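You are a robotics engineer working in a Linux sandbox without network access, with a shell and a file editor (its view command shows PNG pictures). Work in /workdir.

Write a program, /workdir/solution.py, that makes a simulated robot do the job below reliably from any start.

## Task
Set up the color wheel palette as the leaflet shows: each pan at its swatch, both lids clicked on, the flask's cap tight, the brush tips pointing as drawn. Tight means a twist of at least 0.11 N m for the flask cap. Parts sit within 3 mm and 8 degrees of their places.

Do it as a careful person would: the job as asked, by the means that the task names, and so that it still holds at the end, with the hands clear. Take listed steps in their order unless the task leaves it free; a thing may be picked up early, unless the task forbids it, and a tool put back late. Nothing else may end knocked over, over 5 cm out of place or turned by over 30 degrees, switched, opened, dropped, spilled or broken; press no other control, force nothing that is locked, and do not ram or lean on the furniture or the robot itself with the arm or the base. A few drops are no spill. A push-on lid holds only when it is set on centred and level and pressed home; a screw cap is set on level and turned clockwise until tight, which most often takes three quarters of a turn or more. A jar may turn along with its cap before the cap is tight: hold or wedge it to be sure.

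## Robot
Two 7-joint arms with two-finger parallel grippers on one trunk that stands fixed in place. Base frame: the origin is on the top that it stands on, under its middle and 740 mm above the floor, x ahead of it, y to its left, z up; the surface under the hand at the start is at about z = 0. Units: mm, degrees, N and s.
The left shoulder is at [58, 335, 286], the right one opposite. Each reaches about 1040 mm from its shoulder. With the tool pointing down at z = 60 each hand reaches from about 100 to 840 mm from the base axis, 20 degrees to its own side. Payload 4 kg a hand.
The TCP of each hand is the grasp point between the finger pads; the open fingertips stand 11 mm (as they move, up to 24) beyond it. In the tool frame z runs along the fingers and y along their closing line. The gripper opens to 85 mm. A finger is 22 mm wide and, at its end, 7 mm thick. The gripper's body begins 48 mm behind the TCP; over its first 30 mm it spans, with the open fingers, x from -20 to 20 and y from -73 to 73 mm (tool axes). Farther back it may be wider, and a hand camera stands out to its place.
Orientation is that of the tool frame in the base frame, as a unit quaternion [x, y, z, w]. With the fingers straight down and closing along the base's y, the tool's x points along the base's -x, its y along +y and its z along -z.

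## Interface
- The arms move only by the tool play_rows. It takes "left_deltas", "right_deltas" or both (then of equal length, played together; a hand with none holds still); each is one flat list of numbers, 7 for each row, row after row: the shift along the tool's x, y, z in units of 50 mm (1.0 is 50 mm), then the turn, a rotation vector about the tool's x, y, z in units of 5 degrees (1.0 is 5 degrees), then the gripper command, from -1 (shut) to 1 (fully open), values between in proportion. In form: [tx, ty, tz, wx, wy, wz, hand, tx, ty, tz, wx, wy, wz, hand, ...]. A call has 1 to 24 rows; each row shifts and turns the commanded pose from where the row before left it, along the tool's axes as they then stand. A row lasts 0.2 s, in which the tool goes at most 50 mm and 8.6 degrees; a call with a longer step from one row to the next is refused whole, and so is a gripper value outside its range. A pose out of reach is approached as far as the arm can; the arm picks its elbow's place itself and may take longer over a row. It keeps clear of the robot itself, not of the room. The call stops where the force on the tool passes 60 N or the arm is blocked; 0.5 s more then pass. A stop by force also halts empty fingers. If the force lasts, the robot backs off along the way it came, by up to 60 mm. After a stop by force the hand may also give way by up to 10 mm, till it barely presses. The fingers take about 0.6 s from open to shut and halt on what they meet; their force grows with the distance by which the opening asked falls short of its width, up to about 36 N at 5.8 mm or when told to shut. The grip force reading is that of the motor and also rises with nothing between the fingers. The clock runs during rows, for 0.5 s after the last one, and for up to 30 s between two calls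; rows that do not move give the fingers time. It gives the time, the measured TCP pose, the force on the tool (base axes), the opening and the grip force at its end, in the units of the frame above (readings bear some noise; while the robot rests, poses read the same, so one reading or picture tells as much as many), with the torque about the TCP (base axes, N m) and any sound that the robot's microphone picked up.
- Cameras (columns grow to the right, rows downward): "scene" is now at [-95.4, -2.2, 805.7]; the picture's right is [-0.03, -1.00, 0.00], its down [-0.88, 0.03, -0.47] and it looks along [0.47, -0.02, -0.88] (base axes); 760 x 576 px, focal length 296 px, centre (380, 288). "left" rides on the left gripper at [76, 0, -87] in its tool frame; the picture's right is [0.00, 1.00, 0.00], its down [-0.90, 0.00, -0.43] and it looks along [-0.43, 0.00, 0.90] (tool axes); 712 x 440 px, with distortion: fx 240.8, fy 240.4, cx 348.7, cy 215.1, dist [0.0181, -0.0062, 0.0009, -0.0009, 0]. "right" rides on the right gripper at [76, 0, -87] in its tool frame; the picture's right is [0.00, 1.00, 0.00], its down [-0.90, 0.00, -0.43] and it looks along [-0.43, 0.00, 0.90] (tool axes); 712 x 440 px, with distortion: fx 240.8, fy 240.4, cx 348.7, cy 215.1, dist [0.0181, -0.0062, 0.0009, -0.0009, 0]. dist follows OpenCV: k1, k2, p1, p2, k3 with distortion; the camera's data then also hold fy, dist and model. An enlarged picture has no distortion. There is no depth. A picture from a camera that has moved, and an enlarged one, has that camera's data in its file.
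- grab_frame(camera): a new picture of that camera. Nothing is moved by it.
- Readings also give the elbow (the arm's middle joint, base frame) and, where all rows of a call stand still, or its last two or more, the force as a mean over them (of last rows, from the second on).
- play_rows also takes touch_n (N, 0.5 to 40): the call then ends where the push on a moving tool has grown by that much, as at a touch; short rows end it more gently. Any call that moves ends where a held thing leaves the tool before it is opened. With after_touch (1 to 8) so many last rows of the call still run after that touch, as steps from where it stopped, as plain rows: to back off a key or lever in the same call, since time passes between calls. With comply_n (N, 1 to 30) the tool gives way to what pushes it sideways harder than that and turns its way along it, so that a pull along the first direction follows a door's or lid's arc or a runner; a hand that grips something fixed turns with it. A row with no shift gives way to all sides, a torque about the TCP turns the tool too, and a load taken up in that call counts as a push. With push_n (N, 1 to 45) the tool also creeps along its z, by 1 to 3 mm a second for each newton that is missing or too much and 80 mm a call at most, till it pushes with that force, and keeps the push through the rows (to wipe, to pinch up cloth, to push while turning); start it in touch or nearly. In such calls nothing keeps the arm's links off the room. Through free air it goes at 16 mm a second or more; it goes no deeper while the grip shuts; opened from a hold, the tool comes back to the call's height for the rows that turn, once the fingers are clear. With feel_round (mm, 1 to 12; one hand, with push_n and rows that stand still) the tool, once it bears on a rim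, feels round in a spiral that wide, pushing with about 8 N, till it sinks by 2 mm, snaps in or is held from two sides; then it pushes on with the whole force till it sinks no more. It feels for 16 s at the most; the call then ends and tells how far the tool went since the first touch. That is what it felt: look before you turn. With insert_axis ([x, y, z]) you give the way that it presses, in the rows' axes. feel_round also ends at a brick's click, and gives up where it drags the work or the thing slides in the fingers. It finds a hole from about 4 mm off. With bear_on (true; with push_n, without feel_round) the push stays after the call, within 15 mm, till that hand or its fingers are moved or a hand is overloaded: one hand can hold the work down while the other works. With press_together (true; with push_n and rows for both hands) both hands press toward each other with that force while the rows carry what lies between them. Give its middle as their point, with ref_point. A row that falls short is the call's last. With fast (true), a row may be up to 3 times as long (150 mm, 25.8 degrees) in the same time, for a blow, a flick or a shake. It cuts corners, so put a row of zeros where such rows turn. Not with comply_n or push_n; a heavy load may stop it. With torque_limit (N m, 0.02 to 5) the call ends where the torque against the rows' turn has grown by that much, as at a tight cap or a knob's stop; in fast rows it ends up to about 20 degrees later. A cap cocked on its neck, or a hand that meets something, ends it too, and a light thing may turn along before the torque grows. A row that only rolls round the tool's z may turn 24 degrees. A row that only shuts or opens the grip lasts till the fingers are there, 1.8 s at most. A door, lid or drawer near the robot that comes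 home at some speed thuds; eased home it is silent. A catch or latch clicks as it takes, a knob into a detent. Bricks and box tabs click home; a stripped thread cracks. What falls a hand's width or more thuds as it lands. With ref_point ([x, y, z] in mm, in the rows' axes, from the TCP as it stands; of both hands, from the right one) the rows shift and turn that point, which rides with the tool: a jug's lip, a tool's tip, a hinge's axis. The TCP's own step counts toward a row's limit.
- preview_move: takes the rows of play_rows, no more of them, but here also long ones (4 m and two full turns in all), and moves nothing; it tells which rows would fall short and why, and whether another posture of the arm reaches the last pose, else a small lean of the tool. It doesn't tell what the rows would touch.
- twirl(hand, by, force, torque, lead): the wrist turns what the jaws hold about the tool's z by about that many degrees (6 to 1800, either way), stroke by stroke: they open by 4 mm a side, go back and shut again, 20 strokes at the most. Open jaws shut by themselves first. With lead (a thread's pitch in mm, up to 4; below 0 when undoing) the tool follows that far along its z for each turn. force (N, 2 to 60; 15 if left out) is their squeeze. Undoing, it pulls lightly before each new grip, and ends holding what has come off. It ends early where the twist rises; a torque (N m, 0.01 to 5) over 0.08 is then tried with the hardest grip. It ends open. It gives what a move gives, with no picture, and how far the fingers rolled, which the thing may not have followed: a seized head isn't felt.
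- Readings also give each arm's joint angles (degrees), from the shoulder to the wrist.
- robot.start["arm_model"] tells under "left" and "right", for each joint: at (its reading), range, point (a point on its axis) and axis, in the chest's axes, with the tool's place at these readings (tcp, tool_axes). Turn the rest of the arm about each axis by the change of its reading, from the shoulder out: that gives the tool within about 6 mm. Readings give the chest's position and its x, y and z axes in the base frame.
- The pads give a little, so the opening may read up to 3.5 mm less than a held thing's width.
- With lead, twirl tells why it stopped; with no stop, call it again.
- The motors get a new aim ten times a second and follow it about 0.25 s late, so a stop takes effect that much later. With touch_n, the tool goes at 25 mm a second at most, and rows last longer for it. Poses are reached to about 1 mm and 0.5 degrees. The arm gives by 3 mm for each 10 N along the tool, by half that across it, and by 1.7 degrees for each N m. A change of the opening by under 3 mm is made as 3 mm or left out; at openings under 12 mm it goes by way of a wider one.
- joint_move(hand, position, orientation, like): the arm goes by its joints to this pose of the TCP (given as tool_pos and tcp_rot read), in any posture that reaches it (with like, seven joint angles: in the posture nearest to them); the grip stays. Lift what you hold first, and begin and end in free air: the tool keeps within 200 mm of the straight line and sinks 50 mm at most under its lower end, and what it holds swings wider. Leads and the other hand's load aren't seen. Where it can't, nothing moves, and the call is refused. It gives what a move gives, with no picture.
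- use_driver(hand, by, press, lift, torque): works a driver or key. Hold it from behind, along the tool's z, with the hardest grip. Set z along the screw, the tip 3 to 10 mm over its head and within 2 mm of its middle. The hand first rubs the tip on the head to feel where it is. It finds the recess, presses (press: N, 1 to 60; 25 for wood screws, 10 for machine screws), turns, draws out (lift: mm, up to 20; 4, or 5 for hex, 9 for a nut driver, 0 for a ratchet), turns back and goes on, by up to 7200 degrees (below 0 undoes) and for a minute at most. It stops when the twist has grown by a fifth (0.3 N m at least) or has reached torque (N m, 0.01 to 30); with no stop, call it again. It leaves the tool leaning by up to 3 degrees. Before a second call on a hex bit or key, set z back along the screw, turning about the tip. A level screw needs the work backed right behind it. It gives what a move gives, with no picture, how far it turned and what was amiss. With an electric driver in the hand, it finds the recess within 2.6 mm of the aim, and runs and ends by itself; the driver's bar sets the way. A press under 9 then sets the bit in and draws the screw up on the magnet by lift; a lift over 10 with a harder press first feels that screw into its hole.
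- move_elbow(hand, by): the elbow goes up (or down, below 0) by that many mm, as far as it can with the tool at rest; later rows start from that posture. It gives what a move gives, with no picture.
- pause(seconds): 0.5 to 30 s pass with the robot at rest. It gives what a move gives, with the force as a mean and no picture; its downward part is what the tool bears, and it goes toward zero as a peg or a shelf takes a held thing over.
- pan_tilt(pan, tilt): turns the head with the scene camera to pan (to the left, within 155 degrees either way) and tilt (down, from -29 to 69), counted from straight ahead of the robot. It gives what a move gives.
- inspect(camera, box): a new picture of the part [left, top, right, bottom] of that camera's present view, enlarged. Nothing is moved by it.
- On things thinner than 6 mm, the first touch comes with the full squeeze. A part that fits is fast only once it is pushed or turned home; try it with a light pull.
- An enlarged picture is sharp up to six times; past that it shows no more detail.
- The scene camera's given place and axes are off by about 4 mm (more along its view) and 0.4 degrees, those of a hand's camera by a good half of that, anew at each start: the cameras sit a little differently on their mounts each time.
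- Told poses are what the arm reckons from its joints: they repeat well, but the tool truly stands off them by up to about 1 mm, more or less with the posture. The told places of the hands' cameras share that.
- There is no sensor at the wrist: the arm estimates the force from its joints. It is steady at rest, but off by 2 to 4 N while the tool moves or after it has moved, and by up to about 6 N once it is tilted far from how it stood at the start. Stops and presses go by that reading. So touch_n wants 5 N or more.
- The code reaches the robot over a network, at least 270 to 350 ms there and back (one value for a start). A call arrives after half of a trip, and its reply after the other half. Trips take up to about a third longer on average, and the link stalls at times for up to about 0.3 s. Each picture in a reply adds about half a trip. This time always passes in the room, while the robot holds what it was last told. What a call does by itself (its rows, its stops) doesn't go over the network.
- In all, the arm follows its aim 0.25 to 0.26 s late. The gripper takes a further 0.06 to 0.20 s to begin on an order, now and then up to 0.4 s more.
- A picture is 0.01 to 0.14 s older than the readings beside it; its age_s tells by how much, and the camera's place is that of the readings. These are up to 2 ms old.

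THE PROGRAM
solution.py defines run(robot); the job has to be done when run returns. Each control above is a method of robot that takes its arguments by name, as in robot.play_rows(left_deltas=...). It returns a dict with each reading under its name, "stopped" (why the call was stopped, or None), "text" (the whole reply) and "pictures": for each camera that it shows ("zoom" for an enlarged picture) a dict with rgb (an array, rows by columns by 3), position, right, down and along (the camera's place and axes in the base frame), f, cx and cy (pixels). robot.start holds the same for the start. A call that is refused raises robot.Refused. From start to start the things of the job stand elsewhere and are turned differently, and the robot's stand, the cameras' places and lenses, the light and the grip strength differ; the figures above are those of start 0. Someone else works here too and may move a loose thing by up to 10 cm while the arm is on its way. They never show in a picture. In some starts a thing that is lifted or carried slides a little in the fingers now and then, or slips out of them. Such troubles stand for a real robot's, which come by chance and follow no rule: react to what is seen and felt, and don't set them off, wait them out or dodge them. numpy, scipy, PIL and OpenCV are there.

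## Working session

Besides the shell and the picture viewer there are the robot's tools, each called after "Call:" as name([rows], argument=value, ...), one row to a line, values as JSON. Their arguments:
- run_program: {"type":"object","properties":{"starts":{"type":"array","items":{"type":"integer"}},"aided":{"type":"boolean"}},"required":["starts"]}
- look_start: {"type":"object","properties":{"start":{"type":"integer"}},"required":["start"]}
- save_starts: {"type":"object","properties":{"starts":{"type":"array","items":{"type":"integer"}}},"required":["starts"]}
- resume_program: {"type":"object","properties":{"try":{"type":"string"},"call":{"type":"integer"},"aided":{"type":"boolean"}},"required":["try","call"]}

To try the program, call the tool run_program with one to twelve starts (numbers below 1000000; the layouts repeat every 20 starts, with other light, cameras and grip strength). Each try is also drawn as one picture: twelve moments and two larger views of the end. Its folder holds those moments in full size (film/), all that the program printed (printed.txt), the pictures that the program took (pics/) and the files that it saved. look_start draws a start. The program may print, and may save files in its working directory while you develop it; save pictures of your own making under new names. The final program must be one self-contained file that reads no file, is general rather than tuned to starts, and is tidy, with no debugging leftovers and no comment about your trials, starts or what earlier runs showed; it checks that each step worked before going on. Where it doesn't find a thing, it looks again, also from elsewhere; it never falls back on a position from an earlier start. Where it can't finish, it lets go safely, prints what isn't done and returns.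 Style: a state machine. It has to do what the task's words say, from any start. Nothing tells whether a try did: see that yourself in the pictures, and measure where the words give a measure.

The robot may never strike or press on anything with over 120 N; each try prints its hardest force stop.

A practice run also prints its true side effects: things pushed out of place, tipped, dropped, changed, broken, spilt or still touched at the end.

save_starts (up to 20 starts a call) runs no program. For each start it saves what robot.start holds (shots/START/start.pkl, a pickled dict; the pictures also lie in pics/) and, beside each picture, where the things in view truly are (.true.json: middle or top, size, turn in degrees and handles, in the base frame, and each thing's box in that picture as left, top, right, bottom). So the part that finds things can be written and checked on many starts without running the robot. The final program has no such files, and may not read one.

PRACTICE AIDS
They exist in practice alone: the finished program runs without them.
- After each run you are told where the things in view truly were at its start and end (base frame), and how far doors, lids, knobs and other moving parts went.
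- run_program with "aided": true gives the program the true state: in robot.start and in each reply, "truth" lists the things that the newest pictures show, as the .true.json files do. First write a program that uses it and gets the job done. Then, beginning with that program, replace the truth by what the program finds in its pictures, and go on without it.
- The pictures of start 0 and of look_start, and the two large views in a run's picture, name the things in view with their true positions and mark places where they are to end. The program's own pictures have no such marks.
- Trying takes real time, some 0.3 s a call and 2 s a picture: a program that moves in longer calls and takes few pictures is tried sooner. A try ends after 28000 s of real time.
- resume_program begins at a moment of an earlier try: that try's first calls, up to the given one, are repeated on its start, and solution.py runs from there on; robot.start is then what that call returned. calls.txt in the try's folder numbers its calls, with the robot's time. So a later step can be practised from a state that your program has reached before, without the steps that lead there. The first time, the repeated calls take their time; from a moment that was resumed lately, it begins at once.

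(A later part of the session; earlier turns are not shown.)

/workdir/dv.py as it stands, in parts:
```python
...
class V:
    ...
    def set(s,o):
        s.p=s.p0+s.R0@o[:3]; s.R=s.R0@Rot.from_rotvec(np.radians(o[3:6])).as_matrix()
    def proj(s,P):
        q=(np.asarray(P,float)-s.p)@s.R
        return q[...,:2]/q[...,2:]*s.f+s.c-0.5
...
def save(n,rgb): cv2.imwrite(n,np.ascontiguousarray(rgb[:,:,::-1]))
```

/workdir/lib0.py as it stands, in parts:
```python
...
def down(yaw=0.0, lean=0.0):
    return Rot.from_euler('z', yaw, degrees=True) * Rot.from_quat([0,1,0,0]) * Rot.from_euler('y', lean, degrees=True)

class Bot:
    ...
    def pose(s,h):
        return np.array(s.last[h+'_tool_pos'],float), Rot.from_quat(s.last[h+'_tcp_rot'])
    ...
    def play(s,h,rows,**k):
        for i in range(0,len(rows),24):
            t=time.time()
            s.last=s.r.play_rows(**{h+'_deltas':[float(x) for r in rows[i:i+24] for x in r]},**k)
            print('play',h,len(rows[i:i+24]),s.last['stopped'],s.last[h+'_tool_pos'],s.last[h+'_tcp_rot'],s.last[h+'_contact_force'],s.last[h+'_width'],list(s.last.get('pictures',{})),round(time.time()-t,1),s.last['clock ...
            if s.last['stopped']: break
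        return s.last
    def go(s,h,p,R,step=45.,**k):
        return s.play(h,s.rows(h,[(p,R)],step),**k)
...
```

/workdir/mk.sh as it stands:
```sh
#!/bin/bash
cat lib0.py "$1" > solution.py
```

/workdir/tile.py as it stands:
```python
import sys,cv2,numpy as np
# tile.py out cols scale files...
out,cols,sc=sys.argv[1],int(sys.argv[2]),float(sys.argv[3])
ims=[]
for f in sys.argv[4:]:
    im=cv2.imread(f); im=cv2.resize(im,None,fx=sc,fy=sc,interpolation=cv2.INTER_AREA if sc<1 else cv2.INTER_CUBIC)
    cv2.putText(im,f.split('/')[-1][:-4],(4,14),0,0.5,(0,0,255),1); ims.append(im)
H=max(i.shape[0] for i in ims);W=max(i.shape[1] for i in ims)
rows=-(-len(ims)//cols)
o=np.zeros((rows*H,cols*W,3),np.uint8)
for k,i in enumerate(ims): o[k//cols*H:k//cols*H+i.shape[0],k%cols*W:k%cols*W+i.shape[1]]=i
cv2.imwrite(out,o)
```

View /workdir/v/a.png

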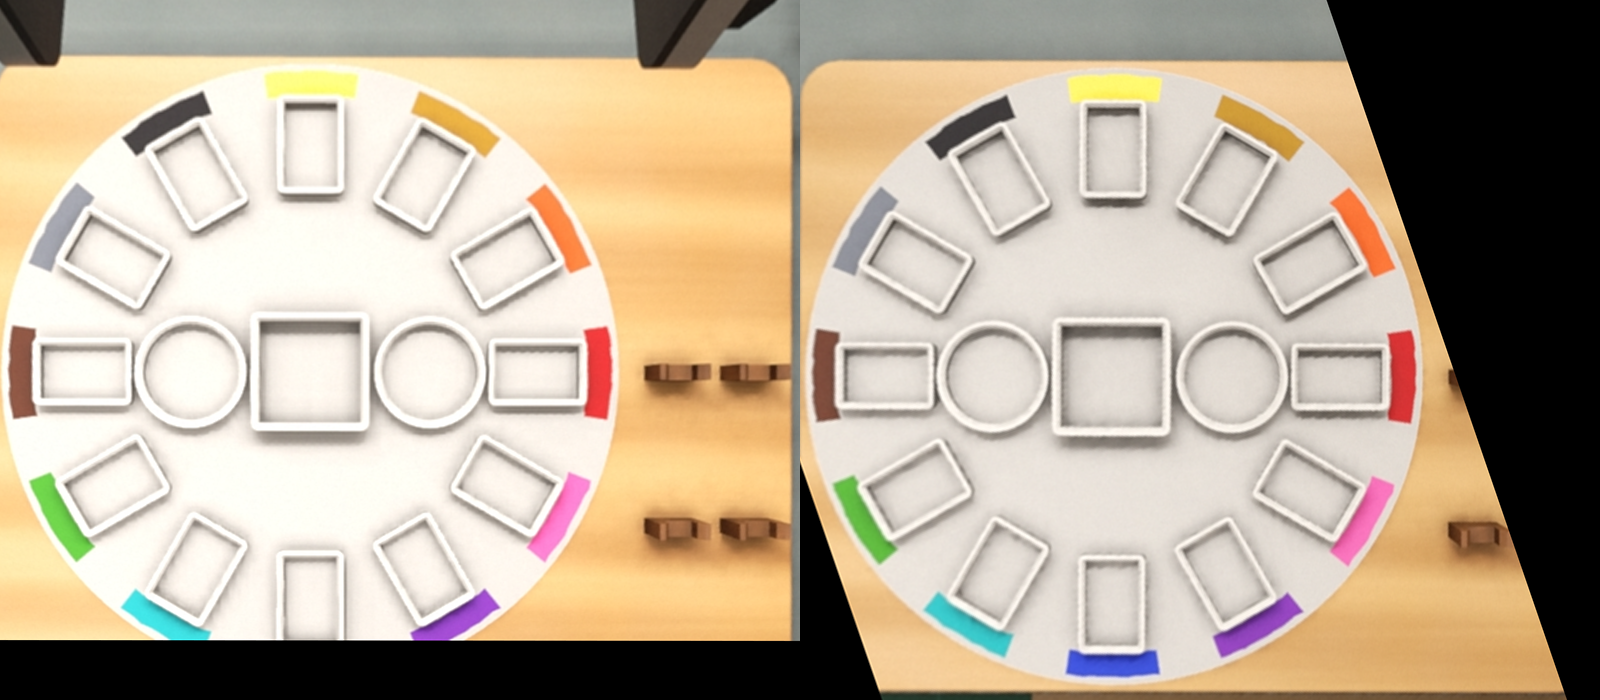

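```bash
cd /workdir; cat >> dv.py <<'EOF'
def rotz(a): return Rot.from_euler('z',a,degrees=True).as_matrix()
def rect(hx,hy,z,n=5,m=2.5):
    P=[];N=[]
    for s in (-1,1):
        for t in np.linspace(-1,1,n):
            P+=[(s*hx,t*(hy-m),z),(t*(hx-m),s*hy,z)]; N+=[(s,0,0),(0,s,0)]
    return np.array(P,float),np.array(N,float)
def circ(r,z,n=24):
    a=np.arange(n)*2*np.pi/n; N=np.stack([np.cos(a),np.sin(a),0*a],1)
    return N*r+[0,0,z],N
def search(v,img,P,N,pol,rng,T=None):
    """img HxWxC float; pol: +1 brighter along N, -1 darker, 0 any colour change. returns uv, normal, strength"""
    if T is None: T=np.cross([0,0,1.],N)
    uv=v.proj(P); t=v.proj(P+0.5*T)-uv; t/=np.linalg.norm(t,axis=1,keepdims=True)
    n=np.stack([-t[:,1],t[:,0]],1); n*=np.sign(((v.proj(P+0.5*N)-uv)*n).sum(1))[:,None]
    s=np.arange(-rng-2,rng+2.01,0.5)
    pts=uv[:,None,None]+s[None,:,None,None]*n[:,None,None]+np.arange(-3,4,1.5)[None,None,:,None]*t[:,None,None]
    pts=pts.reshape(len(P),-1,2).astype(np.float32)
    prof=cv2.remap(img,pts[...,0],pts[...,1],cv2.INTER_LINEAR,borderMode=cv2.BORDER_REPLICATE).reshape(len(P),len(s),5,-1).mean(2)
    g=ndimage.gaussian_filter1d(prof,1.5,axis=1,order=1)*2
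    pol=np.broadcast_to(pol,len(P))[:,None]
    sc=np.where(pol==0,np.linalg.norm(g,axis=2)/np.sqrt(g.shape[2]),pol*g.mean(2))
    k=np.argmax(sc[:,4:-4],1)+4; i=np.arange(len(P))
    a,b,c=sc[i,k-1],sc[i,k],sc[i,k+1]
    d=s[k]+0.5*np.clip(0.5*(a-c)/np.minimum(a-2*b+c,-1e-6),-1,1)
    H,W=img.shape[:2]
    ok=(uv[:,0]>8)&(uv[:,1]>8)&(uv[:,0]<W-8)&(uv[:,1]<H-8)&(b>=a)&(b>=c)
    return uv+d[:,None]*n,n,np.where(ok,b,0)
EOF
cat > g2.py <<'EOF'
from dv import *
G=pickle.load(open('runs/004_start0/geo.pkl','rb')); G=G[:10]+[G[12]]; vs=[V(g) for g in G]
imgs=[v.rgb.astype(np.float32) for v in vs]
names='cx cy z0 yaw Rw wl ww wt wh sq st sh ry rr rt rh Ro sa'.split()
x0=np.array([340,25,21,0,90,17,11,2,5,20,2.5,9,47.5,19,2.5,5,120,9.]+[0]*6+[1.0]+[0]*3*len(vs))
def model(x):
    d=dict(zip(names,x)); P=[];N=[];L=[];K=[]
    def add(p,n,pol,k,a=0,t=(0,0,0)):
        P.append((p+t)@rotz(a).T);N.append(n@rotz(a).T);L.extend([pol]*len(p));K.extend([k]*len(p))
    for i in range(12):
        add(*rect(d['wl'],d['ww'],d['wh']),1,'wi',30*i,(d['Rw'],0,0))
        add(*rect(d['wl']+d['wt'],d['ww']+d['wt'],d['wh'],m=4),-1,'wo',30*i,(d['Rw'],0,0))
        a=np.radians(np.linspace(-7.5,7.5,11)); n=np.stack([np.cos(a),np.sin(a),0*a],1)
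        add(n*d['Ro'],n,0,'so',30*i)
        for s in (-1,1):
            add(np.array([[r,0,0] for r in (113,114.5,116,117.5)]),np.array([[0,s,0.]]*4),0,'ss',30*i+s*d['sa'])
    add(*rect(d['sq'],d['sq'],d['sh'],10),1,'qi'); add(*rect(d['sq']+d['st'],d['sq']+d['st'],d['sh'],10,4),-1,'qo')
    for s in (-1,1):
        add(*circ(d['rr'],d['rh']),1,'ri',0,(0,s*d['ry'],0)); add(*circ(d['rr']+d['rt'],d['rh']),-1,'ro',0,(0,s*d['ry'],0))
    R=rotz(d['yaw'])
    return np.vstack(P)@R.T+[d['cx'],d['cy'],d['z0']],np.vstack(N)@R.T,np.array(L),np.array(K)
n0=len(names)
def setv(x):
    for i,v in enumerate(vs):
        v.set(x[n0:n0+6]); v.f=v.f0*x[n0+6]; v.p=v.p+x[n0+7+3*i:n0+10+3*i]
x=x0.copy()
for it,rng in enumerate((10,8,6,4,3,2.5,2,2)):
    setv(x); P,N,L,K=model(x); obs=[]
    for v,im in zip(vs,imgs):
        uv,n,s=search(v,im,P,N,L,rng*(v.f/np.linalg.norm(v.p-x[:3]))/2); ok=s>5; obs.append((ok,uv[ok],n[ok]))
    def res(x):
        setv(x); P=model(x)[0]
        return np.concatenate([((v.proj(P[ok])-uv)*n).sum(1) for v,(ok,uv,n) in zip(vs,obs)]+[x[n0+7:]*(10 if it<3 else 3),(x[4:n0]-x0[4:n0])*(30 if it<2 else 0.01),[(x[n0+6]-1)*(1e5 if it<5 else 10)]])
    r=least_squares(res,x,loss='soft_l1' if it<4 else 'cauchy',f_scale=0.5,max_nfev=12,x_scale='jac'); x=r.x
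    print(it,np.median(abs(r.fun)),len(r.fun))
print({k:round(a,2) for k,a in zip(names,x)}); print(x[n0:n0+6],x[n0+6]); print(x[n0+7:].reshape(-1,3))
pickle.dump(x[n0:n0+6],open('off0.pkl','wb'))
setv(x); P=model(x)[0]; out=[]
for v in (vs[7],vs[8]):
    im=cv2.resize(v.rgb,None,fx=2,fy=2,interpolation=cv2.INTER_CUBIC)
    for u in (v.proj(P)+0.5)*2-0.5:
        if abs(u).max()<3000: cv2.circle(im,tuple(int(round(k)) for k in u),1,(255,0,0),-1)
    out.append(im[100:700])
save('v/a.png',np.vstack(out))
EOF
time python3 g2.py
```

```text
0 0.3679512995052458 7093
1 0.28734397631916286 7158
2 0.27444849217795153 7225
3 0.2722166181941213 7243
4 0.24986970814613496 7243
5 0.24522643770396588 7218
6 0.2451397848741239 7207
7 0.24475549562526036 7204
{'cx': np.float64(341.0), 'cy': np.float64(24.61), 'z0': np.float64(21.93), 'yaw': np.float64(0.0), 'Rw': np.float64(88.44), 'wl': np.float64(16.51), 'ww': np.float64(10.47), 'wt': np.float64(2.56), 'wh': np.float64(4.66), 'sq': np.float64(19.58), 'st': np.float64(3.28), 'sh': np.float64(7.18), 'ry': np.float64(46.51), 'rr': np.float64(18.62), 'rt': np.float64(3.13), 'rh': np.float64(4.14), 'Ro': np.float64(119.01), 'sa': np.float64(8.96)}
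[ 0.18 -0.34  2.8   0.01 -0.24 -0.18] 0.9954229945509091
[[-0.11  0.18 -0.04]
 [-0.15  0.2   0.13]
 [ 0.25 -0.01  0.11]
 [-0.01 -0.02 -0.04]
 [-0.12  0.04 -0.09]
 [-0.03 -0.15  0.13]
 [-0.04 -0.02 -0.1 ]
 [ 0.11  0.02  0.3 ]
 [ 0.09 -0.2  -0.54]
 [ 0.63 -0.02 -0.33]
 [ 0.53  0.01  0.02]]
real	0m12.461s
user	0m19.891s
sys	0m0.112s
```

View /workdir/v/a.png

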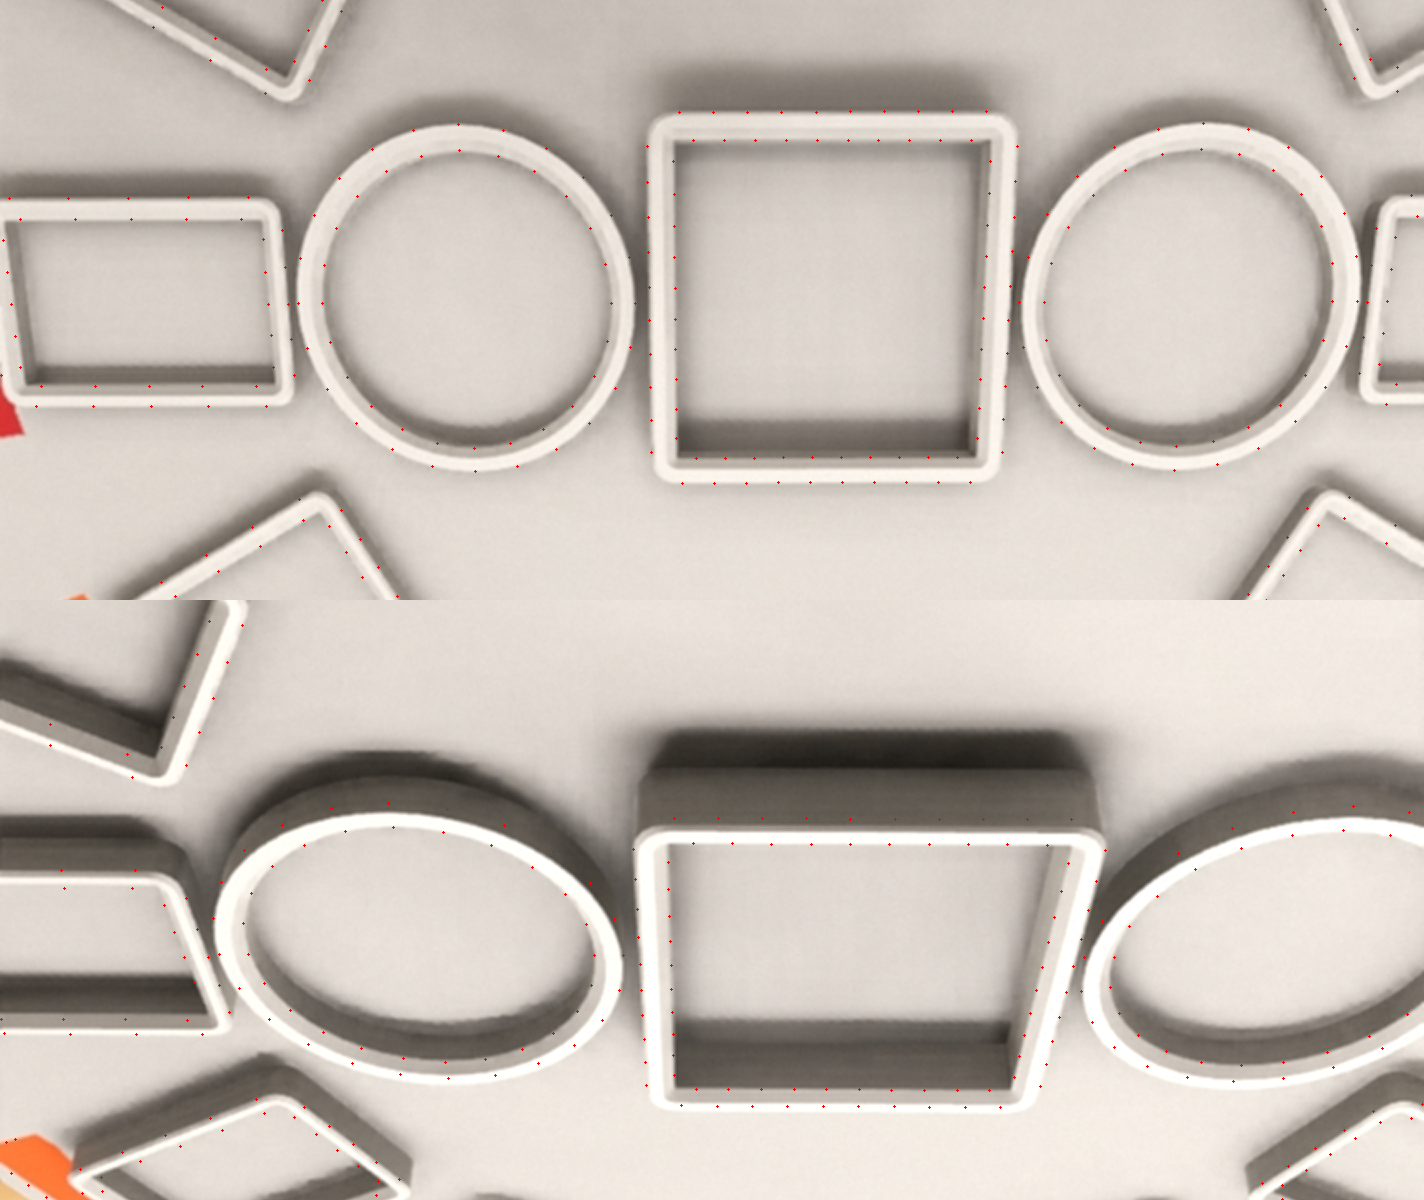

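```bash
cd /workdir; python3 - <<'EOF'
s=open('g2.py').read()
s=s.replace("Ro sa'","Ro sa ch'").replace("[340,25,21,0,90,17,11,2,5,20,2.5,9,47.5,19,2.5,5,120,9.]+[0]*6","[341,24.6,22,0,88.4,16.5,10.5,2.5,5.5,19.5,3.2,8,46.5,18.5,3,5,119,9.,1.3]+[0.2,-.3,2.8,0,-.24,-.18]")
s=s.replace("rect(d['wl'],d['ww'],d['wh'])","rect(d['wl'],d['ww'],d['wh']-d['ch'])").replace("rect(d['sq'],d['sq'],d['sh'],10)","rect(d['sq'],d['sq'],d['sh']-d['ch'],10)").replace("circ(d['rr'],d['rh'])","circ(d['rr'],d['rh']-d['ch'])")
s=s.replace("(10,8,6,4,3,2.5,2,2)","(4,3,2.5,2,2,1.5,1.5,1.5)").replace("round(a,2)","round(float(a),2)")
open('g2.py','w').write(s)
EOF
python3 g2.py
cat > e3.py <<'EOF'
def run(robot):
    b=Bot(robot); c0=robot.start['pictures']['left']; h='left'
    b.go('right',[380,-400,285],down())
    out=[]
    def hold(n,**k): return b.play(h,[[0,0,0,0,0,0,b.grip[h]]]*n,**k)
    def op(w): b.grip[h]=w/42.5-1
    def snap(box):
        z=robot.inspect(camera=h,box=box)['pictures']['zoom']; z['tcp']=b.pose(h)[0]; z['q']=b.last[h+'_tcp_rot']; z['w']=b.last[h+'_width']; out.append(z)
    # fingertip height against the opening, by touch on the mat
    b.go(h,[470,250,60],down())
    for w in (85,60,44,32,20,0):
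        op(w); hold(4); snap([190,110,510,308])
        b.go(h,[470,250,38],down())
        r=b.go(h,[470,250,8],down(),step=2,touch_n=6); print(r['text'].split('\n')[0], r[h+'_grasp_force'])
        hold(3)
        b.go(h,[470,250,50],down())
    op(32); b.go(h,[302,195,60],down()); hold(2); snap([240,120,460,256])
    b.go(h,[302,195,34.5],down(),step=10); hold(2); snap([240,200,460,336])
    op(0); r=hold(3); print(r[h+'_grasp_force']); snap([240,200,460,336])
    b.go(h,[302,195,70],down(),step=10); hold(2); snap([240,200,460,336])
    a=np.radians(120); t=np.array([341+88.4*np.cos(a),24.6+88.4*np.sin(a),0])
    b.go(h,t+[0,0,70],down(-60)); hold(2); snap([240,200,460,336])
    print(b.last['text'])
    b.go(h,t+[0,0,62],down(-60),step=10); hold(2); snap([240,200,460,336]); snap([0,0,712,440])
    r=b.go(h,t+[0,0,45],down(-60),step=2,touch_n=6); print(r['text']); hold(2); snap([240,200,460,336])
    op(28); hold(2); snap([240,200,460,336])
    b.go(h,t+[0,0,90],down(-60),step=10); hold(2); snap([240,120,460,256])
    r=robot.grab_frame(camera='scene')
    for t in r['truth']: 
        if 'sap' in t['name']: print(t)
    pickle.dump(out,open('geo.pkl','wb'))
EOF
./mk.sh e3.py
```

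```text
0 0.20301501129568947 7238
1 0.1970637366099302 7239
2 0.19918281855905742 7239
3 0.20183216022259218 7242
4 0.19248824318234425 7240
5 0.19254619097383477 7233
6 0.1932997929838698 7232
7 0.19337324942984663 7232
{'cx': 341.03, 'cy': 24.57, 'z0': 22.15, 'yaw': 0.04, 'Rw': 88.39, 'wl': 16.51, 'ww': 10.44, 'wt': 2.57, 'wh': 4.84, 'sq': 19.58, 'st': 3.13, 'sh': 8.05, 'ry': 46.4, 'rr': 18.61, 'rt': 2.99, 'rh': 5.08, 'Ro': 118.82, 'sa': 8.97, 'ch': 1.13}
[ 0.21 -0.64  2.51 -0.04 -0.24 -0.21] 0.997311519414273
[[-0.09  0.16 -0.02]
 [-0.14  0.18  0.16]
 [ 0.26 -0.02  0.14]
 [-0.   -0.03 -0.02]
 [-0.11  0.03 -0.09]
 [-0.   -0.17  0.2 ]
 [-0.01 -0.06 -0.12]
 [ 0.27 -0.01  0.39]
 [ 0.02 -0.24 -0.23]
 [ 0.63  0.06 -0.18]
 [ 0.77  0.03  0.05]]
```

Call:
run_program(starts=[0], aided=true)

```text
start 0: the program ran to its end; ended at 85 s after 65 calls; force stops 0; side effects: none; picture: runs/005_start0/film.png
truly, at the start (base frame, mm): lemon whole pan middle [296.0, 283.0, 12.0], turned 175.0 degrees; ochre whole pan middle [240.0, 247.0, 12.0], turned 3.0 degrees; orange whole pan middle [420.0, 257.0, 12.0], turned 91.0 degrees; scarlet whole pan middle [426.0, 195.0, 12.0], turned -6.0 degrees; rose whole pan middle [349.0, 190.0, 12.0], turned -116.0 degrees; violet whole pan middle [204.0, 371.0, 6.0], turned -98.0 degrees; ultramarine whole pan middle [364.0, 247.0, 12.0], turned 0.0 degrees; turquoise whole pan middle [240.0, 195.0, 12.0], turned 5.0 degrees; sap green whole pan middle [302.0, 195.0, 12.0], turned 0.0 degrees; umber whole pan middle [240.0, 299.0, 12.0], turned 4.0 degrees; gray whole pan middle [412.0, 301.0, 12.0], turned -159.0 degrees; black whole pan middle [351.0, 305.0, 12.0], turned -153.0 degrees; dipper cup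 middle [240.0, -220.0, 18.0], turned -90.0 degrees; dipper cup middle [155.0, -306.0, 12.0], turned 20.0 degrees; square water flask middle [383.0, -220.0, 33.0], turned -87.0 degrees; red travel brush middle [445.0, -253.0, 23.0], turned -160.0 degrees
truly, at the end (base frame, mm): lemon whole pan middle [296.0, 283.0, 12.0], turned 175.0 degrees; ochre whole pan middle [240.0, 247.0, 12.0], turned 3.0 degrees; orange whole pan middle [420.0, 257.0, 12.0], turned 91.0 degrees; scarlet whole pan middle [426.0, 195.0, 12.0], turned -6.0 degrees; rose whole pan middle [349.0, 190.0, 12.0], turned -116.0 degrees; violet whole pan middle [204.0, 371.0, 6.0], turned -98.0 degrees; ultramarine whole pan middle [364.0, 247.0, 12.0], turned 0.0 degrees; turquoise whole pan middle [240.0, 195.0, 12.0], turned 5.0 degrees; sap green whole pan middle [296.0, 100.0, 29.0], turned -60.0 degrees; umber whole pan middle [240.0, 299.0, 12.0], turned 4.0 degrees; gray whole pan middle [412.0, 301.0, 12.0], turned -159.0 degrees; black whole pan middle [351.0, 305.0, 12.0], turned -153.0 degrees; dipper cup middle [240.0, -220.0, 18.0], turned -90.0 degrees; dipper cup middle [155.0, -306.0, 12.0], turned 20.0 degrees; square water flask middle [383.0, -220.0, 33.0], turned -87.0 degrees; red travel brush middle [445.0, -253.0, 23.0], turned -160.0 degrees
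 303.0, 620.0]
right_tool_pos: [379.4, -400.0, 285.3]
right_tcp_rot: [-0.001, 1.0, -0.001, 0.001]
right_contact_force: [-3.5, -1.4, 0.4]
right_mean force: [-3.49, -1.41, 0.43]
right_moment: [0.31, -0.38, 0.06]
right_width: 85.2
right_grasp_force: 0.0
right_joint angles: [-72.1, 14.8, -72.4, 104.7, 15.0, 71.2, 175.4]
right_elbow: [81.9, -430.0, 694.0]
left joints allow a turn about the tool's z of: [50.0, -360.0]
chest position: [-0.1, 0.1, 285.9]
chest axes: [[1.0, 0.0, 0.0], [0.0, 1.0, 0.0], [0.0, 0.0, 1.0]]
head pan, tilt: [-1.9, 62.2]
play left 1 None [296.4, 101.1, 61.4] [0.501, 0.865, -0.001, 0.0] [0.8, 1.7, 0.3] 20.0 [] 0.6 72.9
play left 2 None [296.3, 101.1, 61.5] [0.501, 0.865, -0.001, 0.0] [0.3, 1.9, 0.7] 20.0 [] 0.5 74.1
play left 9 stopped in row 8 (left hand): the force on the tool changed by as much as was asked; the commanded pose now lies on the row's line, as far along as the tool got [296.2, 100.8, 52.0] [0.501, 0.865, -0.001, 0.0] [1.0, 0.5, -0.2] 20.0 [] 1.4 77.5
clock: 77.5
left_tool_pos: [296.2, 100.8, 52.0]
left_tcp_rot: [0.501, 0.865, -0.001, 0.0]
left_contact_force: [1.0, 0.5, -0.2]
left_moment: [-0.06, 0.17, 0.06]
left_width: 20.0
left_grasp_force: 36.1
left_joint angles: [9.8, 40.2, -48.1, 126.4, 53.2, 36.8, 143.0]
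left_elbow: [326.1, 292.0, 609.9]
right_tool_pos: [379.5, -400.0, 285.3]
right_tcp_rot: [-0.001, 1.0, -0.001, 0.001]
right_contact_force: [-3.5, -1.4, 0.4]
right_moment: [0.31, -0.38, 0.06]
right_width: 85.2
right_grasp_force: 0.0
right_joint angles: [-72.1, 14.8, -72.4, 104.7, 15.0, 71.2, 175.4]
right_elbow: [81.9, -430.0, 694.0]
left joints allow a turn about the tool's z of: [50.0, -360.0]
chest position: [-0.1, 0.1, 285.9]
chest axes: [[1.0, 0.0, 0.0], [0.0, 1.0, 0.0], [0.0, 0.0, 1.0]]
head pan, tilt: [-1.9, 62.2]
stopped in row 8 (left hand): the force on the tool changed by as much as was asked; the commanded pose now lies on the row's line, as far along as the tool got
play left 2 None [296.4, 100.7, 52.1] [0.501, 0.865, -0.001, -0.001] [-0.9, 0.1, 0.0] 20.0 [] 0.9 78.8
play left 2 None [297.5, 101.5, 52.0] [0.501, 0.865, -0.001, -0.001] [2.3, 1.1, 1.3] 28.4 [] 0.7 80.7
play left 4 None [296.2, 100.8, 90.4] [0.498, 0.867, 0.001, 0.0] [-0.4, 1.7, -1.3] 28.4 [] 0.6 82.8
play left 2 None [296.1, 100.9, 90.0] [0.498, 0.867, 0.001, -0.001] [-0.5, 1.8, -1.2] 28.4 [] 0.4 84.0
{'name': 'sap green whole pan', 'centre': [296.0, 100.0, 29.0], 'size': [32.0, 20.0, 11.0], 'yaw': -60.0, 'tilt': 0, 'foot_top_z': [23.0, 34.0]}
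```

```bash
cd /workdir; grep -E "^play|^clock" runs/005_start0/printed.txt | sed -E 's/stopped in row ([0-9]+).*got/STOP\1/' | cut -c1-130 | head -52; P=runs/005_start0/pics; python3 tile.py v/a.png 3 0.7 $(ls $P/*zoom.png | sed -n '1p;4p;6,17p')
```

```text
play right 6 None [379.6, -400.1, 285.5] [-0.001, 1.0, 0.0, 0.002] [-3.6, -1.6, 0.6] 85.2 [] 0.9 2.5
play left 6 None [470.0, 250.2, 59.5] [-0.001, 1.0, 0.0, 0.0] [1.5, -0.9, 0.5] 85.2 [] 0.7 4.5
play left 4 None [470.0, 250.3, 60.0] [-0.001, 1.0, 0.0, 0.0] [0.9, 0.2, 0.2] 85.2 [] 0.5 6.2
play left 1 None [470.2, 249.7, 37.8] [-0.001, 1.0, 0.0, 0.0] [0.1, 0.2, 2.3] 85.2 [] 0.4 7.7
play left 15 STOP14 [470.3, 249.8, 16.7] [0.003, 1.0, 0.0, 0.0] [0.9, -0.2, 1.0] 85.2 [] 1.3 11.4
clock: 11.4 0.0
play left 3 None [470.3, 249.8, 16.7] [0.003, 1.0, 0.0, 0.0] [1.0, -0.1, 0.6] 85.2 [] 0.7 12.8
play left 1 None [470.0, 249.9, 50.5] [-0.001, 1.0, 0.0, 0.002] [1.4, 0.5, -0.6] 85.2 [] 0.4 13.8
play left 4 None [469.8, 249.7, 50.0] [-0.001, 1.0, 0.0, 0.001] [1.9, -0.7, -0.2] 60.4 [] 0.6 15.8
play left 1 None [469.3, 249.7, 37.7] [-0.001, 1.0, 0.0, 0.0] [1.6, 1.0, 1.5] 60.4 [] 0.4 17.3
play left 15 STOP10 [469.9, 249.7, 24.5] [-0.001, 1.0, 0.0, 0.0] [1.0, -0.6, 2.6] 60.4 [] 1.1 20.0
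clock: 20.0 0.0
play left 3 None [469.9, 249.9, 24.5] [-0.001, 1.0, 0.0, 0.001] [1.0, -1.1, 1.9] 60.4 [] 0.6 21.4
play left 1 None [470.2, 250.1, 50.1] [0.003, 1.0, 0.0, -0.001] [1.6, 0.9, -0.9] 60.4 [] 0.5 22.7
play left 4 None [470.4, 250.2, 50.3] [0.003, 1.0, 0.0, -0.002] [1.4, 0.7, -0.2] 44.4 [] 0.8 24.7
play left 1 None [469.7, 250.1, 37.7] [-0.001, 1.0, 0.0, -0.001] [0.5, -1.7, 0.9] 44.4 [] 0.4 26.2
play left 15 STOP7 [469.6, 250.3, 27.8] [-0.001, 1.0, 0.0, -0.001] [1.3, -1.4, 2.0] 44.4 [] 0.9 28.5
clock: 28.5 0.0
play left 3 None [469.7, 250.3, 27.8] [-0.001, 1.0, 0.0, -0.001] [1.3, -1.6, 1.7] 44.4 [] 0.9 29.9
play left 1 None [469.9, 249.3, 50.3] [-0.001, 1.0, 0.0, 0.003] [0.9, -0.2, 1.8] 44.4 [] 0.6 31.0
play left 4 None [470.4, 249.3, 49.4] [-0.001, 1.0, 0.0, 0.003] [-0.1, -0.8, 0.5] 32.4 [] 0.6 32.8
play left 1 None [469.6, 250.6, 38.4] [0.004, 1.0, 0.0, -0.001] [-1.1, 0.5, 2.4] 32.4 [] 0.5 34.4
play left 16 STOP8 [469.4, 251.1, 29.2] [-0.001, 1.0, 0.0, -0.002] [0.5, 2.5, 2.4] 32.4 [] 1.0 36.9
clock: 36.9 0.0
play left 3 None [469.7, 251.1, 29.2] [0.0, 1.0, 0.0, -0.001] [0.4, 2.7, 1.9] 32.4 [] 0.6 38.3
play left 1 None [469.8, 249.4, 50.0] [-0.001, 1.0, 0.0, -0.001] [-0.2, -0.1, 0.9] 32.4 [] 0.4 39.3
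play left 4 None [469.7, 249.3, 50.1] [-0.001, 1.0, 0.0, -0.001] [0.4, 0.0, 0.7] 20.4 [] 0.6 41.2
play left 1 None [470.0, 250.2, 37.8] [0.0, 1.0, 0.0, -0.001] [-1.4, 1.3, 0.4] 20.4 [] 0.4 42.8
play left 15 STOP6 [470.2, 250.3, 30.0] [-0.001, 1.0, 0.0, -0.001] [1.8, 2.3, 1.9] 20.4 [] 0.7 44.9
clock: 44.9 0.0
play left 3 None [470.4, 250.3, 30.0] [-0.001, 1.0, 0.0, -0.001] [1.7, 2.1, 1.7] 20.4 [] 0.6 46.3
play left 1 None [469.6, 250.3, 50.2] [0.0, 1.0, 0.0, 0.004] [0.4, 0.3, -0.2] 20.4 [] 0.5 47.3
play left 4 None [469.8, 250.2, 49.9] [0.004, 1.0, 0.0, 0.004] [1.2, 0.6, -1.5] 0.0 [] 0.5 49.2
play left 1 None [470.3, 249.1, 37.6] [-0.001, 1.0, 0.0, -0.001] [0.9, 1.8, 1.2] 0.0 [] 0.4 50.7
play left 15 STOP7 [469.8, 249.8, 29.9] [0.0, 1.0, 0.0, -0.001] [-0.2, 0.0, 3.0] 0.0 [] 0.9 52.9
clock: 52.9 25.9
play left 3 None [470.0, 249.8, 29.9] [-0.001, 1.0, 0.0, -0.001] [-0.3, 0.2, 2.0] 0.0 [] 0.7 54.3
play left 1 None [470.2, 250.1, 50.4] [-0.001, 1.0, 0.0, 0.0] [0.9, 1.6, -1.4] 0.0 [] 0.4 55.3
play left 4 None [301.8, 195.4, 59.5] [0.0, 1.0, 0.001, 0.001] [2.5, 2.2, -1.0] 32.0 [] 0.6 57.1
play left 2 None [301.9, 195.3, 59.4] [-0.001, 1.0, 0.0, -0.001] [2.7, 2.2, -1.0] 32.0 [] 0.4 58.3
play left 3 None [301.5, 194.9, 33.9] [-0.001, 1.0, 0.0, -0.001] [1.0, 1.5, 1.3] 32.0 [] 0.5 60.3
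play left 2 None [301.6, 194.9, 34.3] [-0.001, 1.0, 0.0, 0.0] [1.0, 1.5, 1.5] 32.0 [] 0.4 61.5
play left 3 None [301.5, 194.9, 34.3] [0.004, 1.0, 0.0, 0.0] [1.2, 1.3, 0.9] 20.0 [] 0.9 63.8
play left 4 None [301.7, 195.2, 70.1] [-0.001, 1.0, 0.0, 0.0] [0.0, 1.1, 1.2] 20.0 [] 1.1 66.0
play left 2 None [301.7, 195.3, 69.9] [-0.001, 1.0, 0.0, 0.0] [-0.1, 1.2, 1.4] 20.0 [] 0.6 67.2
play left 8 None [297.3, 100.6, 70.2] [0.5, 0.866, 0.0, 0.002] [-0.2, 1.0, -0.3] 20.0 [] 1.4 70.1
play left 2 None [297.5, 101.0, 70.1] [0.498, 0.867, 0.001, 0.002] [-0.6, 0.9, 0.2] 20.0 [] 0.7 71.4
clock: 71.4
play left 1 None [296.4, 101.1, 61.4] [0.501, 0.865, -0.001, 0.0] [0.8, 1.7, 0.3] 20.0 [] 0.6 72.9
play left 2 None [296.3, 101.1, 61.5] [0.501, 0.865, -0.001, 0.0] [0.3, 1.9, 0.7] 20.0 [] 0.5 74.1
play left 9 STOP8 [296.2, 100.8, 52.0] [0.501, 0.865, -0.001, 0.0] [1.0, 0.5, -0.2] 20.0 [] 1.4 77.5
clock: 77.5
```

View /workdir/v/a.png

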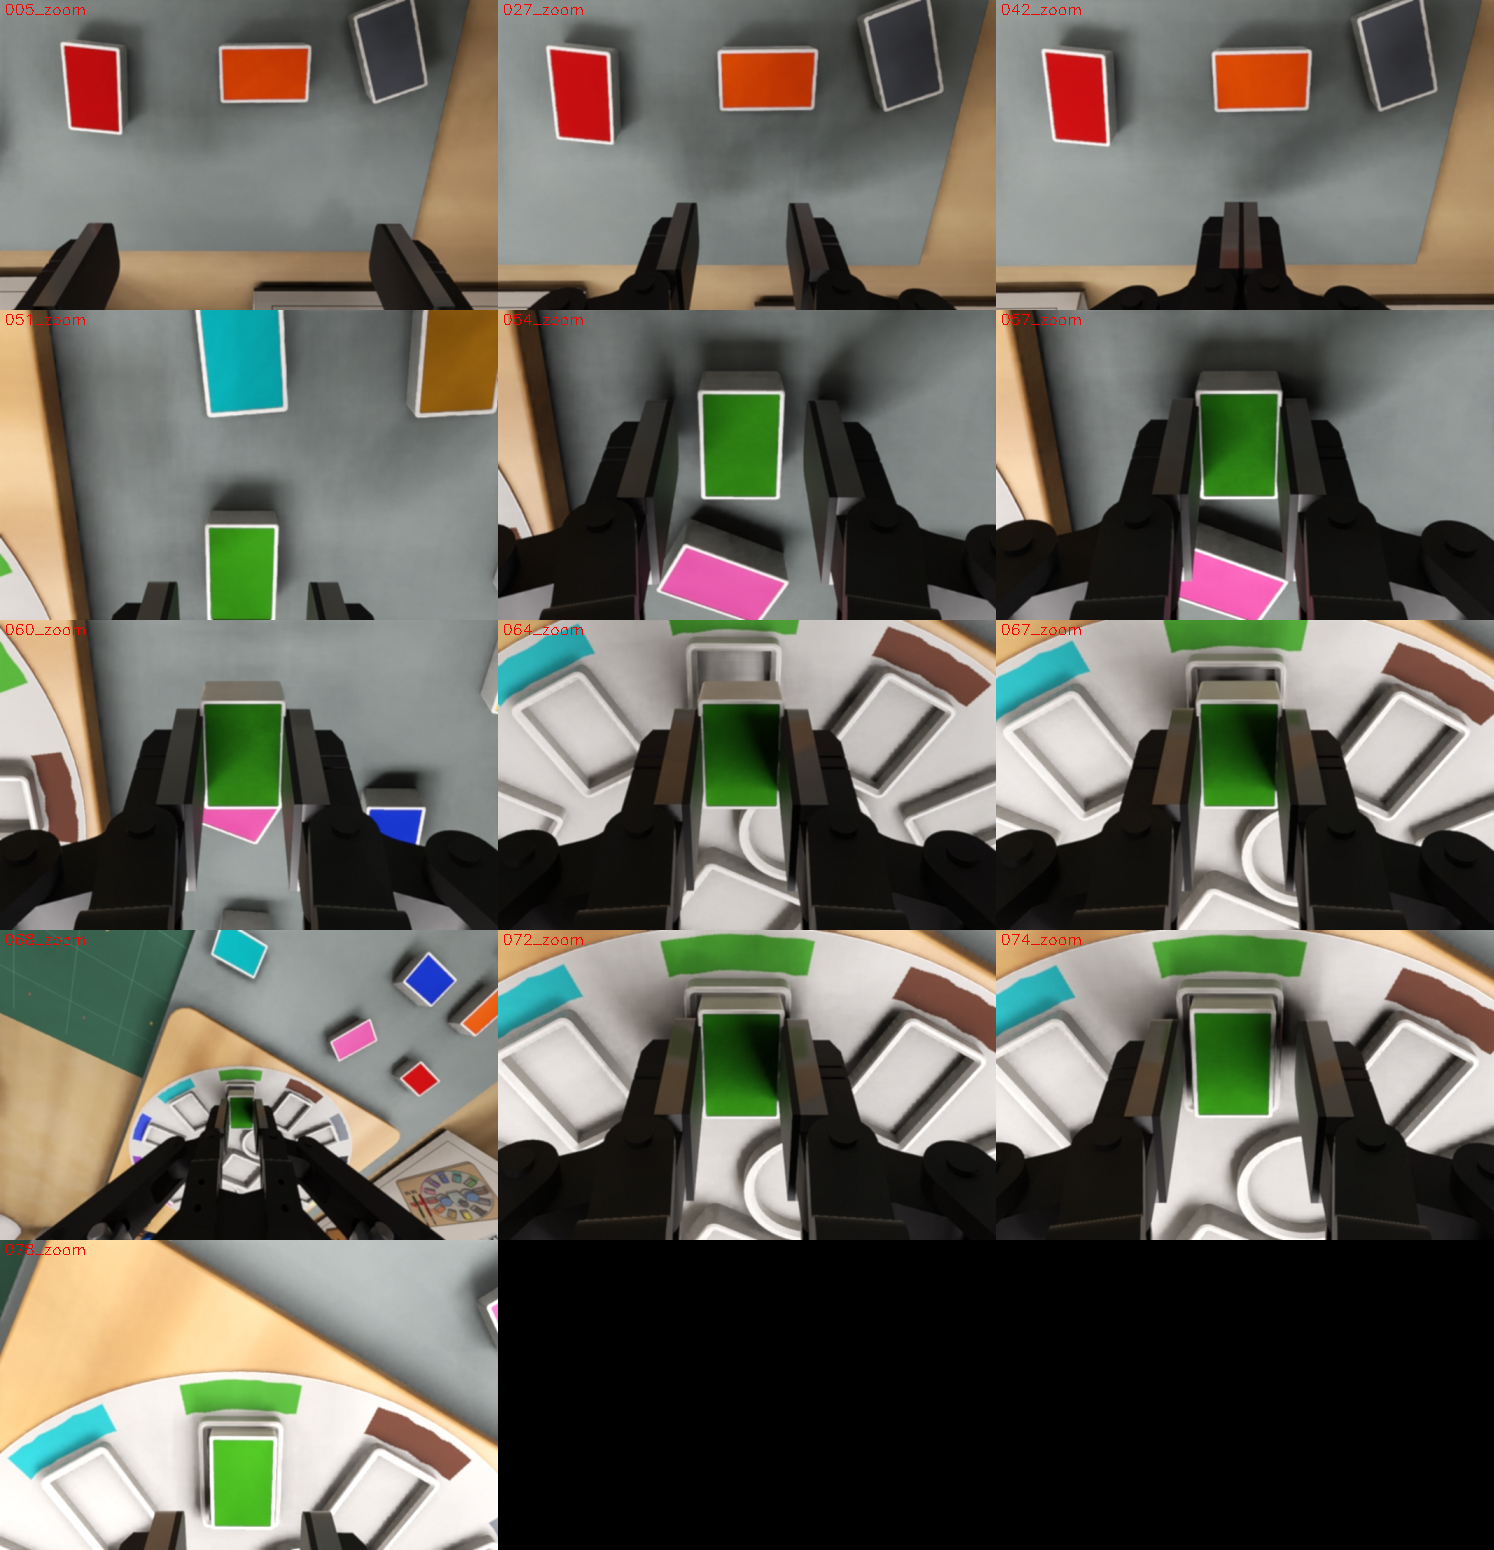

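```bash
cd /workdir; cat > e4.py <<'EOF'
def run(robot):
    b=Bot(robot); h='left'
    rng=np.random.default_rng(0)
    b.go(h,[350,150,120],down(-30))
    p,R=b.pose(h)
    def call(rows,tag,**k):
        nonlocal p,R
        for r in rows:
            p=p+R.apply(np.array(r[:3])*50); R=R*Rot.from_rotvec(np.radians(np.array(r[3:6])*5))
        b.last=robot.play_rows(left_deltas=[float(x) for r in rows for x in r],**k)
        q,Q=b.pose(h)
        print(tag,np.round(q-p,2),np.round(np.degrees((Q*R.inv()).as_rotvec()),2),b.last['left_contact_force'],b.last['left_width'],b.last['clock'])
    Z=[0,0,0,0,0,0,1]
    for i in range(3): call([Z],'still')
    for i in range(8):
        d=rng.normal(size=3)*20
        call([list(d/100)+[0,0,0,1]]*2,'move %s'%np.round(d)); 
        if i%2: call([Z],'still')
    for i in range(8):
        d=rng.normal(size=3)*.5
        call([list(d/50)+[0,0,0,1]],'tiny %s'%np.round(d,1))
    for i in range(4):
        call([[0,0,2/50*(-1)**i,0,0,0,1]]*8,'slowz')
    for i in range(4):
        call([[0,0,2/50*(-1)**i,0,0,0,1]]*8,'touchz',touch_n=8)
    for w in (0,-.3,-.5,1): call([Z[:6]+[w]],'grip')
    for i in range(4): call([[0,0,0,0,0,4.6*(-1)**i,1]]*3,'roll')
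    print(robot.preview_move(left_deltas=[0,0,0,0,0,30,1]))
    print(robot.preview_move(left_deltas=[0,0,0,0,0,-30,1,-3,0,0,0,0,0,1]))
    call([[0,0,0,0,0,1.7,1]]*24,'limit'); print(b.last['text'])
    call([Z],'still')
    call([[0,0,0,0,0,-1.7,1]]*10,'back')
EOF
./mk.sh e4.py
```

```text
(no output)
```

Call:
run_program(starts=[0], aided=true)

```text
start 0: the program ran to its end; ended at 69 s after 45 calls; force stops 0; side effects: none; picture: runs/006_start0/film.png
truly, at the start (base frame, mm): lemon whole pan middle [296.0, 283.0, 12.0], turned 175.0 degrees; ochre whole pan middle [240.0, 247.0, 12.0], turned 3.0 degrees; orange whole pan middle [420.0, 257.0, 12.0], turned 91.0 degrees; scarlet whole pan middle [426.0, 195.0, 12.0], turned -6.0 degrees; rose whole pan middle [349.0, 190.0, 12.0], turned -116.0 degrees; violet whole pan middle [204.0, 371.0, 6.0], turned -98.0 degrees; ultramarine whole pan middle [364.0, 247.0, 12.0], turned 0.0 degrees; turquoise whole pan middle [240.0, 195.0, 12.0], turned 5.0 degrees; sap green whole pan middle [302.0, 195.0, 12.0], turned 0.0 degrees; umber whole pan middle [240.0, 299.0, 12.0], turned 4.0 degrees; gray whole pan middle [412.0, 301.0, 12.0], turned -159.0 degrees; black whole pan middle [351.0, 305.0, 12.0], turned -153.0 degrees; dipper cup middle [240.0, -220.0, 18.0], turned -90.0 degrees; dipper cup middle [155.0, -306.0, 12.0], turned 20.0 degrees; square water flask middle [383.0, -220.0, 33.0], turned -87.0 degrees; red travel brush middle [445.0, -253.0, 23.0], turned -160.0 degrees
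truly, at the end (base frame, mm): lemon whole pan middle [296.0, 283.0, 12.0], turned 175.0 degrees; ochre whole pan middle [240.0, 247.0, 12.0], turned 3.0 degrees; orange whole pan middle [420.0, 257.0, 12.0], turned 91.0 degrees; scarlet whole pan middle [426.0, 195.0, 12.0], turned -6.0 degrees; rose whole pan middle [349.0, 190.0, 12.0], turned -116.0 degrees; violet whole pan middle [204.0, 371.0, 6.0], turned -98.0 degrees; ultramarine whole pan middle [364.0, 247.0, 12.0], turned 0.0 degrees; turquoise whole pan middle [240.0, 195.0, 12.0], turned 5.0 degrees; sap green whole pan middle [302.0, 195.0, 12.0], turned 0.0 degrees; umber whole pan middle [240.0, 299.0, 12.0], turned 4.0 degrees; gray whole pan middle [412.0, 301.0, 12.0], turned -159.0 degrees; black whole pan middle [351.0, 305.0, 12.0], turned -153.0 degrees; dipper cup middle [240.0, -220.0, 18.0], turned -90.0 degrees; dipper cup middle [155.0, -306.0, 12.0], turned 20.0 degrees; square water flask middle [383.0, -220.0, 33.0], turned -87.0 degrees; red travel brush middle [445.0, -253.0, 23.0], turned -160.0 degrees
 17.0]}, {'name': 'turquoise whole pan', 'centre': [240.0, 195.0, 12.0], 'size': [32.0, 20.0, 11.0], 'yaw': 5.0, 'tilt': 0, 'foot_top_z': [6.0, 17.0]}, {'name': 'sap green whole pan', 'centre': [302.0, 195.0, 12.0], 'size': [32.0, 20.0, 11.0], 'yaw': 0.0, 'tilt': 0, 'foot_top_z': [6.0, 17.0]}, {'name': 'umber whole pan', 'centre': [240.0, 299.0, 12.0], 'size': [32.0, 20.0, 11.0], 'yaw': 4.0, 'tilt': 0, 'foot_top_z': [6.0, 17.0]}, {'name': 'gray whole pan', 'centre': [412.0, 301.0, 12.0], 'size': [32.0, 20.0, 11.0], 'yaw': -159.0, 'tilt': 0, 'foot_top_z': [6.0, 17.0]}, {'name': 'black whole pan', 'centre': [351.0, 305.0, 12.0], 'size': [32.0, 20.0, 11.0], 'yaw': -153.0, 'tilt': 0, 'foot_top_z':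 [6.0, 17.0]}, {'name': 'dipper cup', 'centre': [240.0, -220.0, 18.0], 'size': [36.0, 36.0, 24.0], 'yaw': -90.0, 'tilt': 0, 'foot_top_z': [6.0, 30.0]}, {'name': 'dipper cup', 'centre': [155.0, -306.0, 12.0], 'size': [36.0, 36.0, 24.0], 'yaw': 20.0, 'tilt': 0, 'foot_top_z': [0.0, 24.0]}, {'name': 'square water flask', 'centre': [383.0, -220.0, 33.0], 'size': [38.0, 38.0, 53.0], 'yaw': -87.0, 'tilt': 0, 'foot_top_z': [6.0, 59.0]}, {'name': 'red travel brush', 'centre': [445.0, -253.0, 23.0], 'size': [10.0, 10.0, 157.0], 'yaw': -160.0, 'tilt': 90, 'foot_top_z': [18.0, 28.0]}], 'pictures': {}}
limit [-1.79 -0.23 -0.06] [-1.5000e-01  3.0000e-02  1.2313e+02] [1.0, 1.0, 1.7] 85.2 64.9
clock: 64.9
left_tool_pos: [358.9, 127.5, 138.1]
left_tcp_rot: [0.823, 0.568, 0.0, 0.002]
left_contact_force: [1.0, 1.0, 1.7]
left_moment: [-0.21, 0.0, 0.02]
left_width: 85.2
left_grasp_force: 0.0
left_joint angles: [-4.3, 89.2, -121.2, 115.7, 74.8, 117.4, 175.5]
left_elbow: [478.0, 376.0, 297.0]
left hand out of reach, approached as far as the arm can: row 10 (row 10: joint 6, 7 at its end (1 is at the shoulder); short by 1.0 mm and 4.0 degrees)
right_tool_pos: [434.9, -150.4, 251.0]
right_tcp_rot: [0.0, 1.0, 0.0, 0.002]
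right_contact_force: [0.1, 0.0, -0.2]
right_moment: [0.03, 0.01, -0.01]
right_width: 85.2
right_grasp_force: 0.0
right_joint angles: [-2.3, 22.1, -38.7, 95.2, 14.8, 67.7, 140.1]
right_elbow: [214.1, -342.9, 677.1]
left joints allow a turn about the tool's z of: [0.0, -360.0]
chest position: [-0.1, 0.1, 285.9]
chest axes: [[1.0, 0.0, 0.0], [0.0, 1.0, 0.0], [0.0, 0.0, 1.0]]
head pan, tilt: [-1.9, 62.2]
still [-2.09 -0.33  0.04] [-9.0000e-02 -1.6000e-01  1.2313e+02] [0.8, 1.0, 1.7] 85.2 65.9
back [-2.09 -0.23  0.44] [-6.0000e-02 -5.8000e-01  1.2336e+02] [2.2, 1.6, 1.0] 85.2 68.8
```

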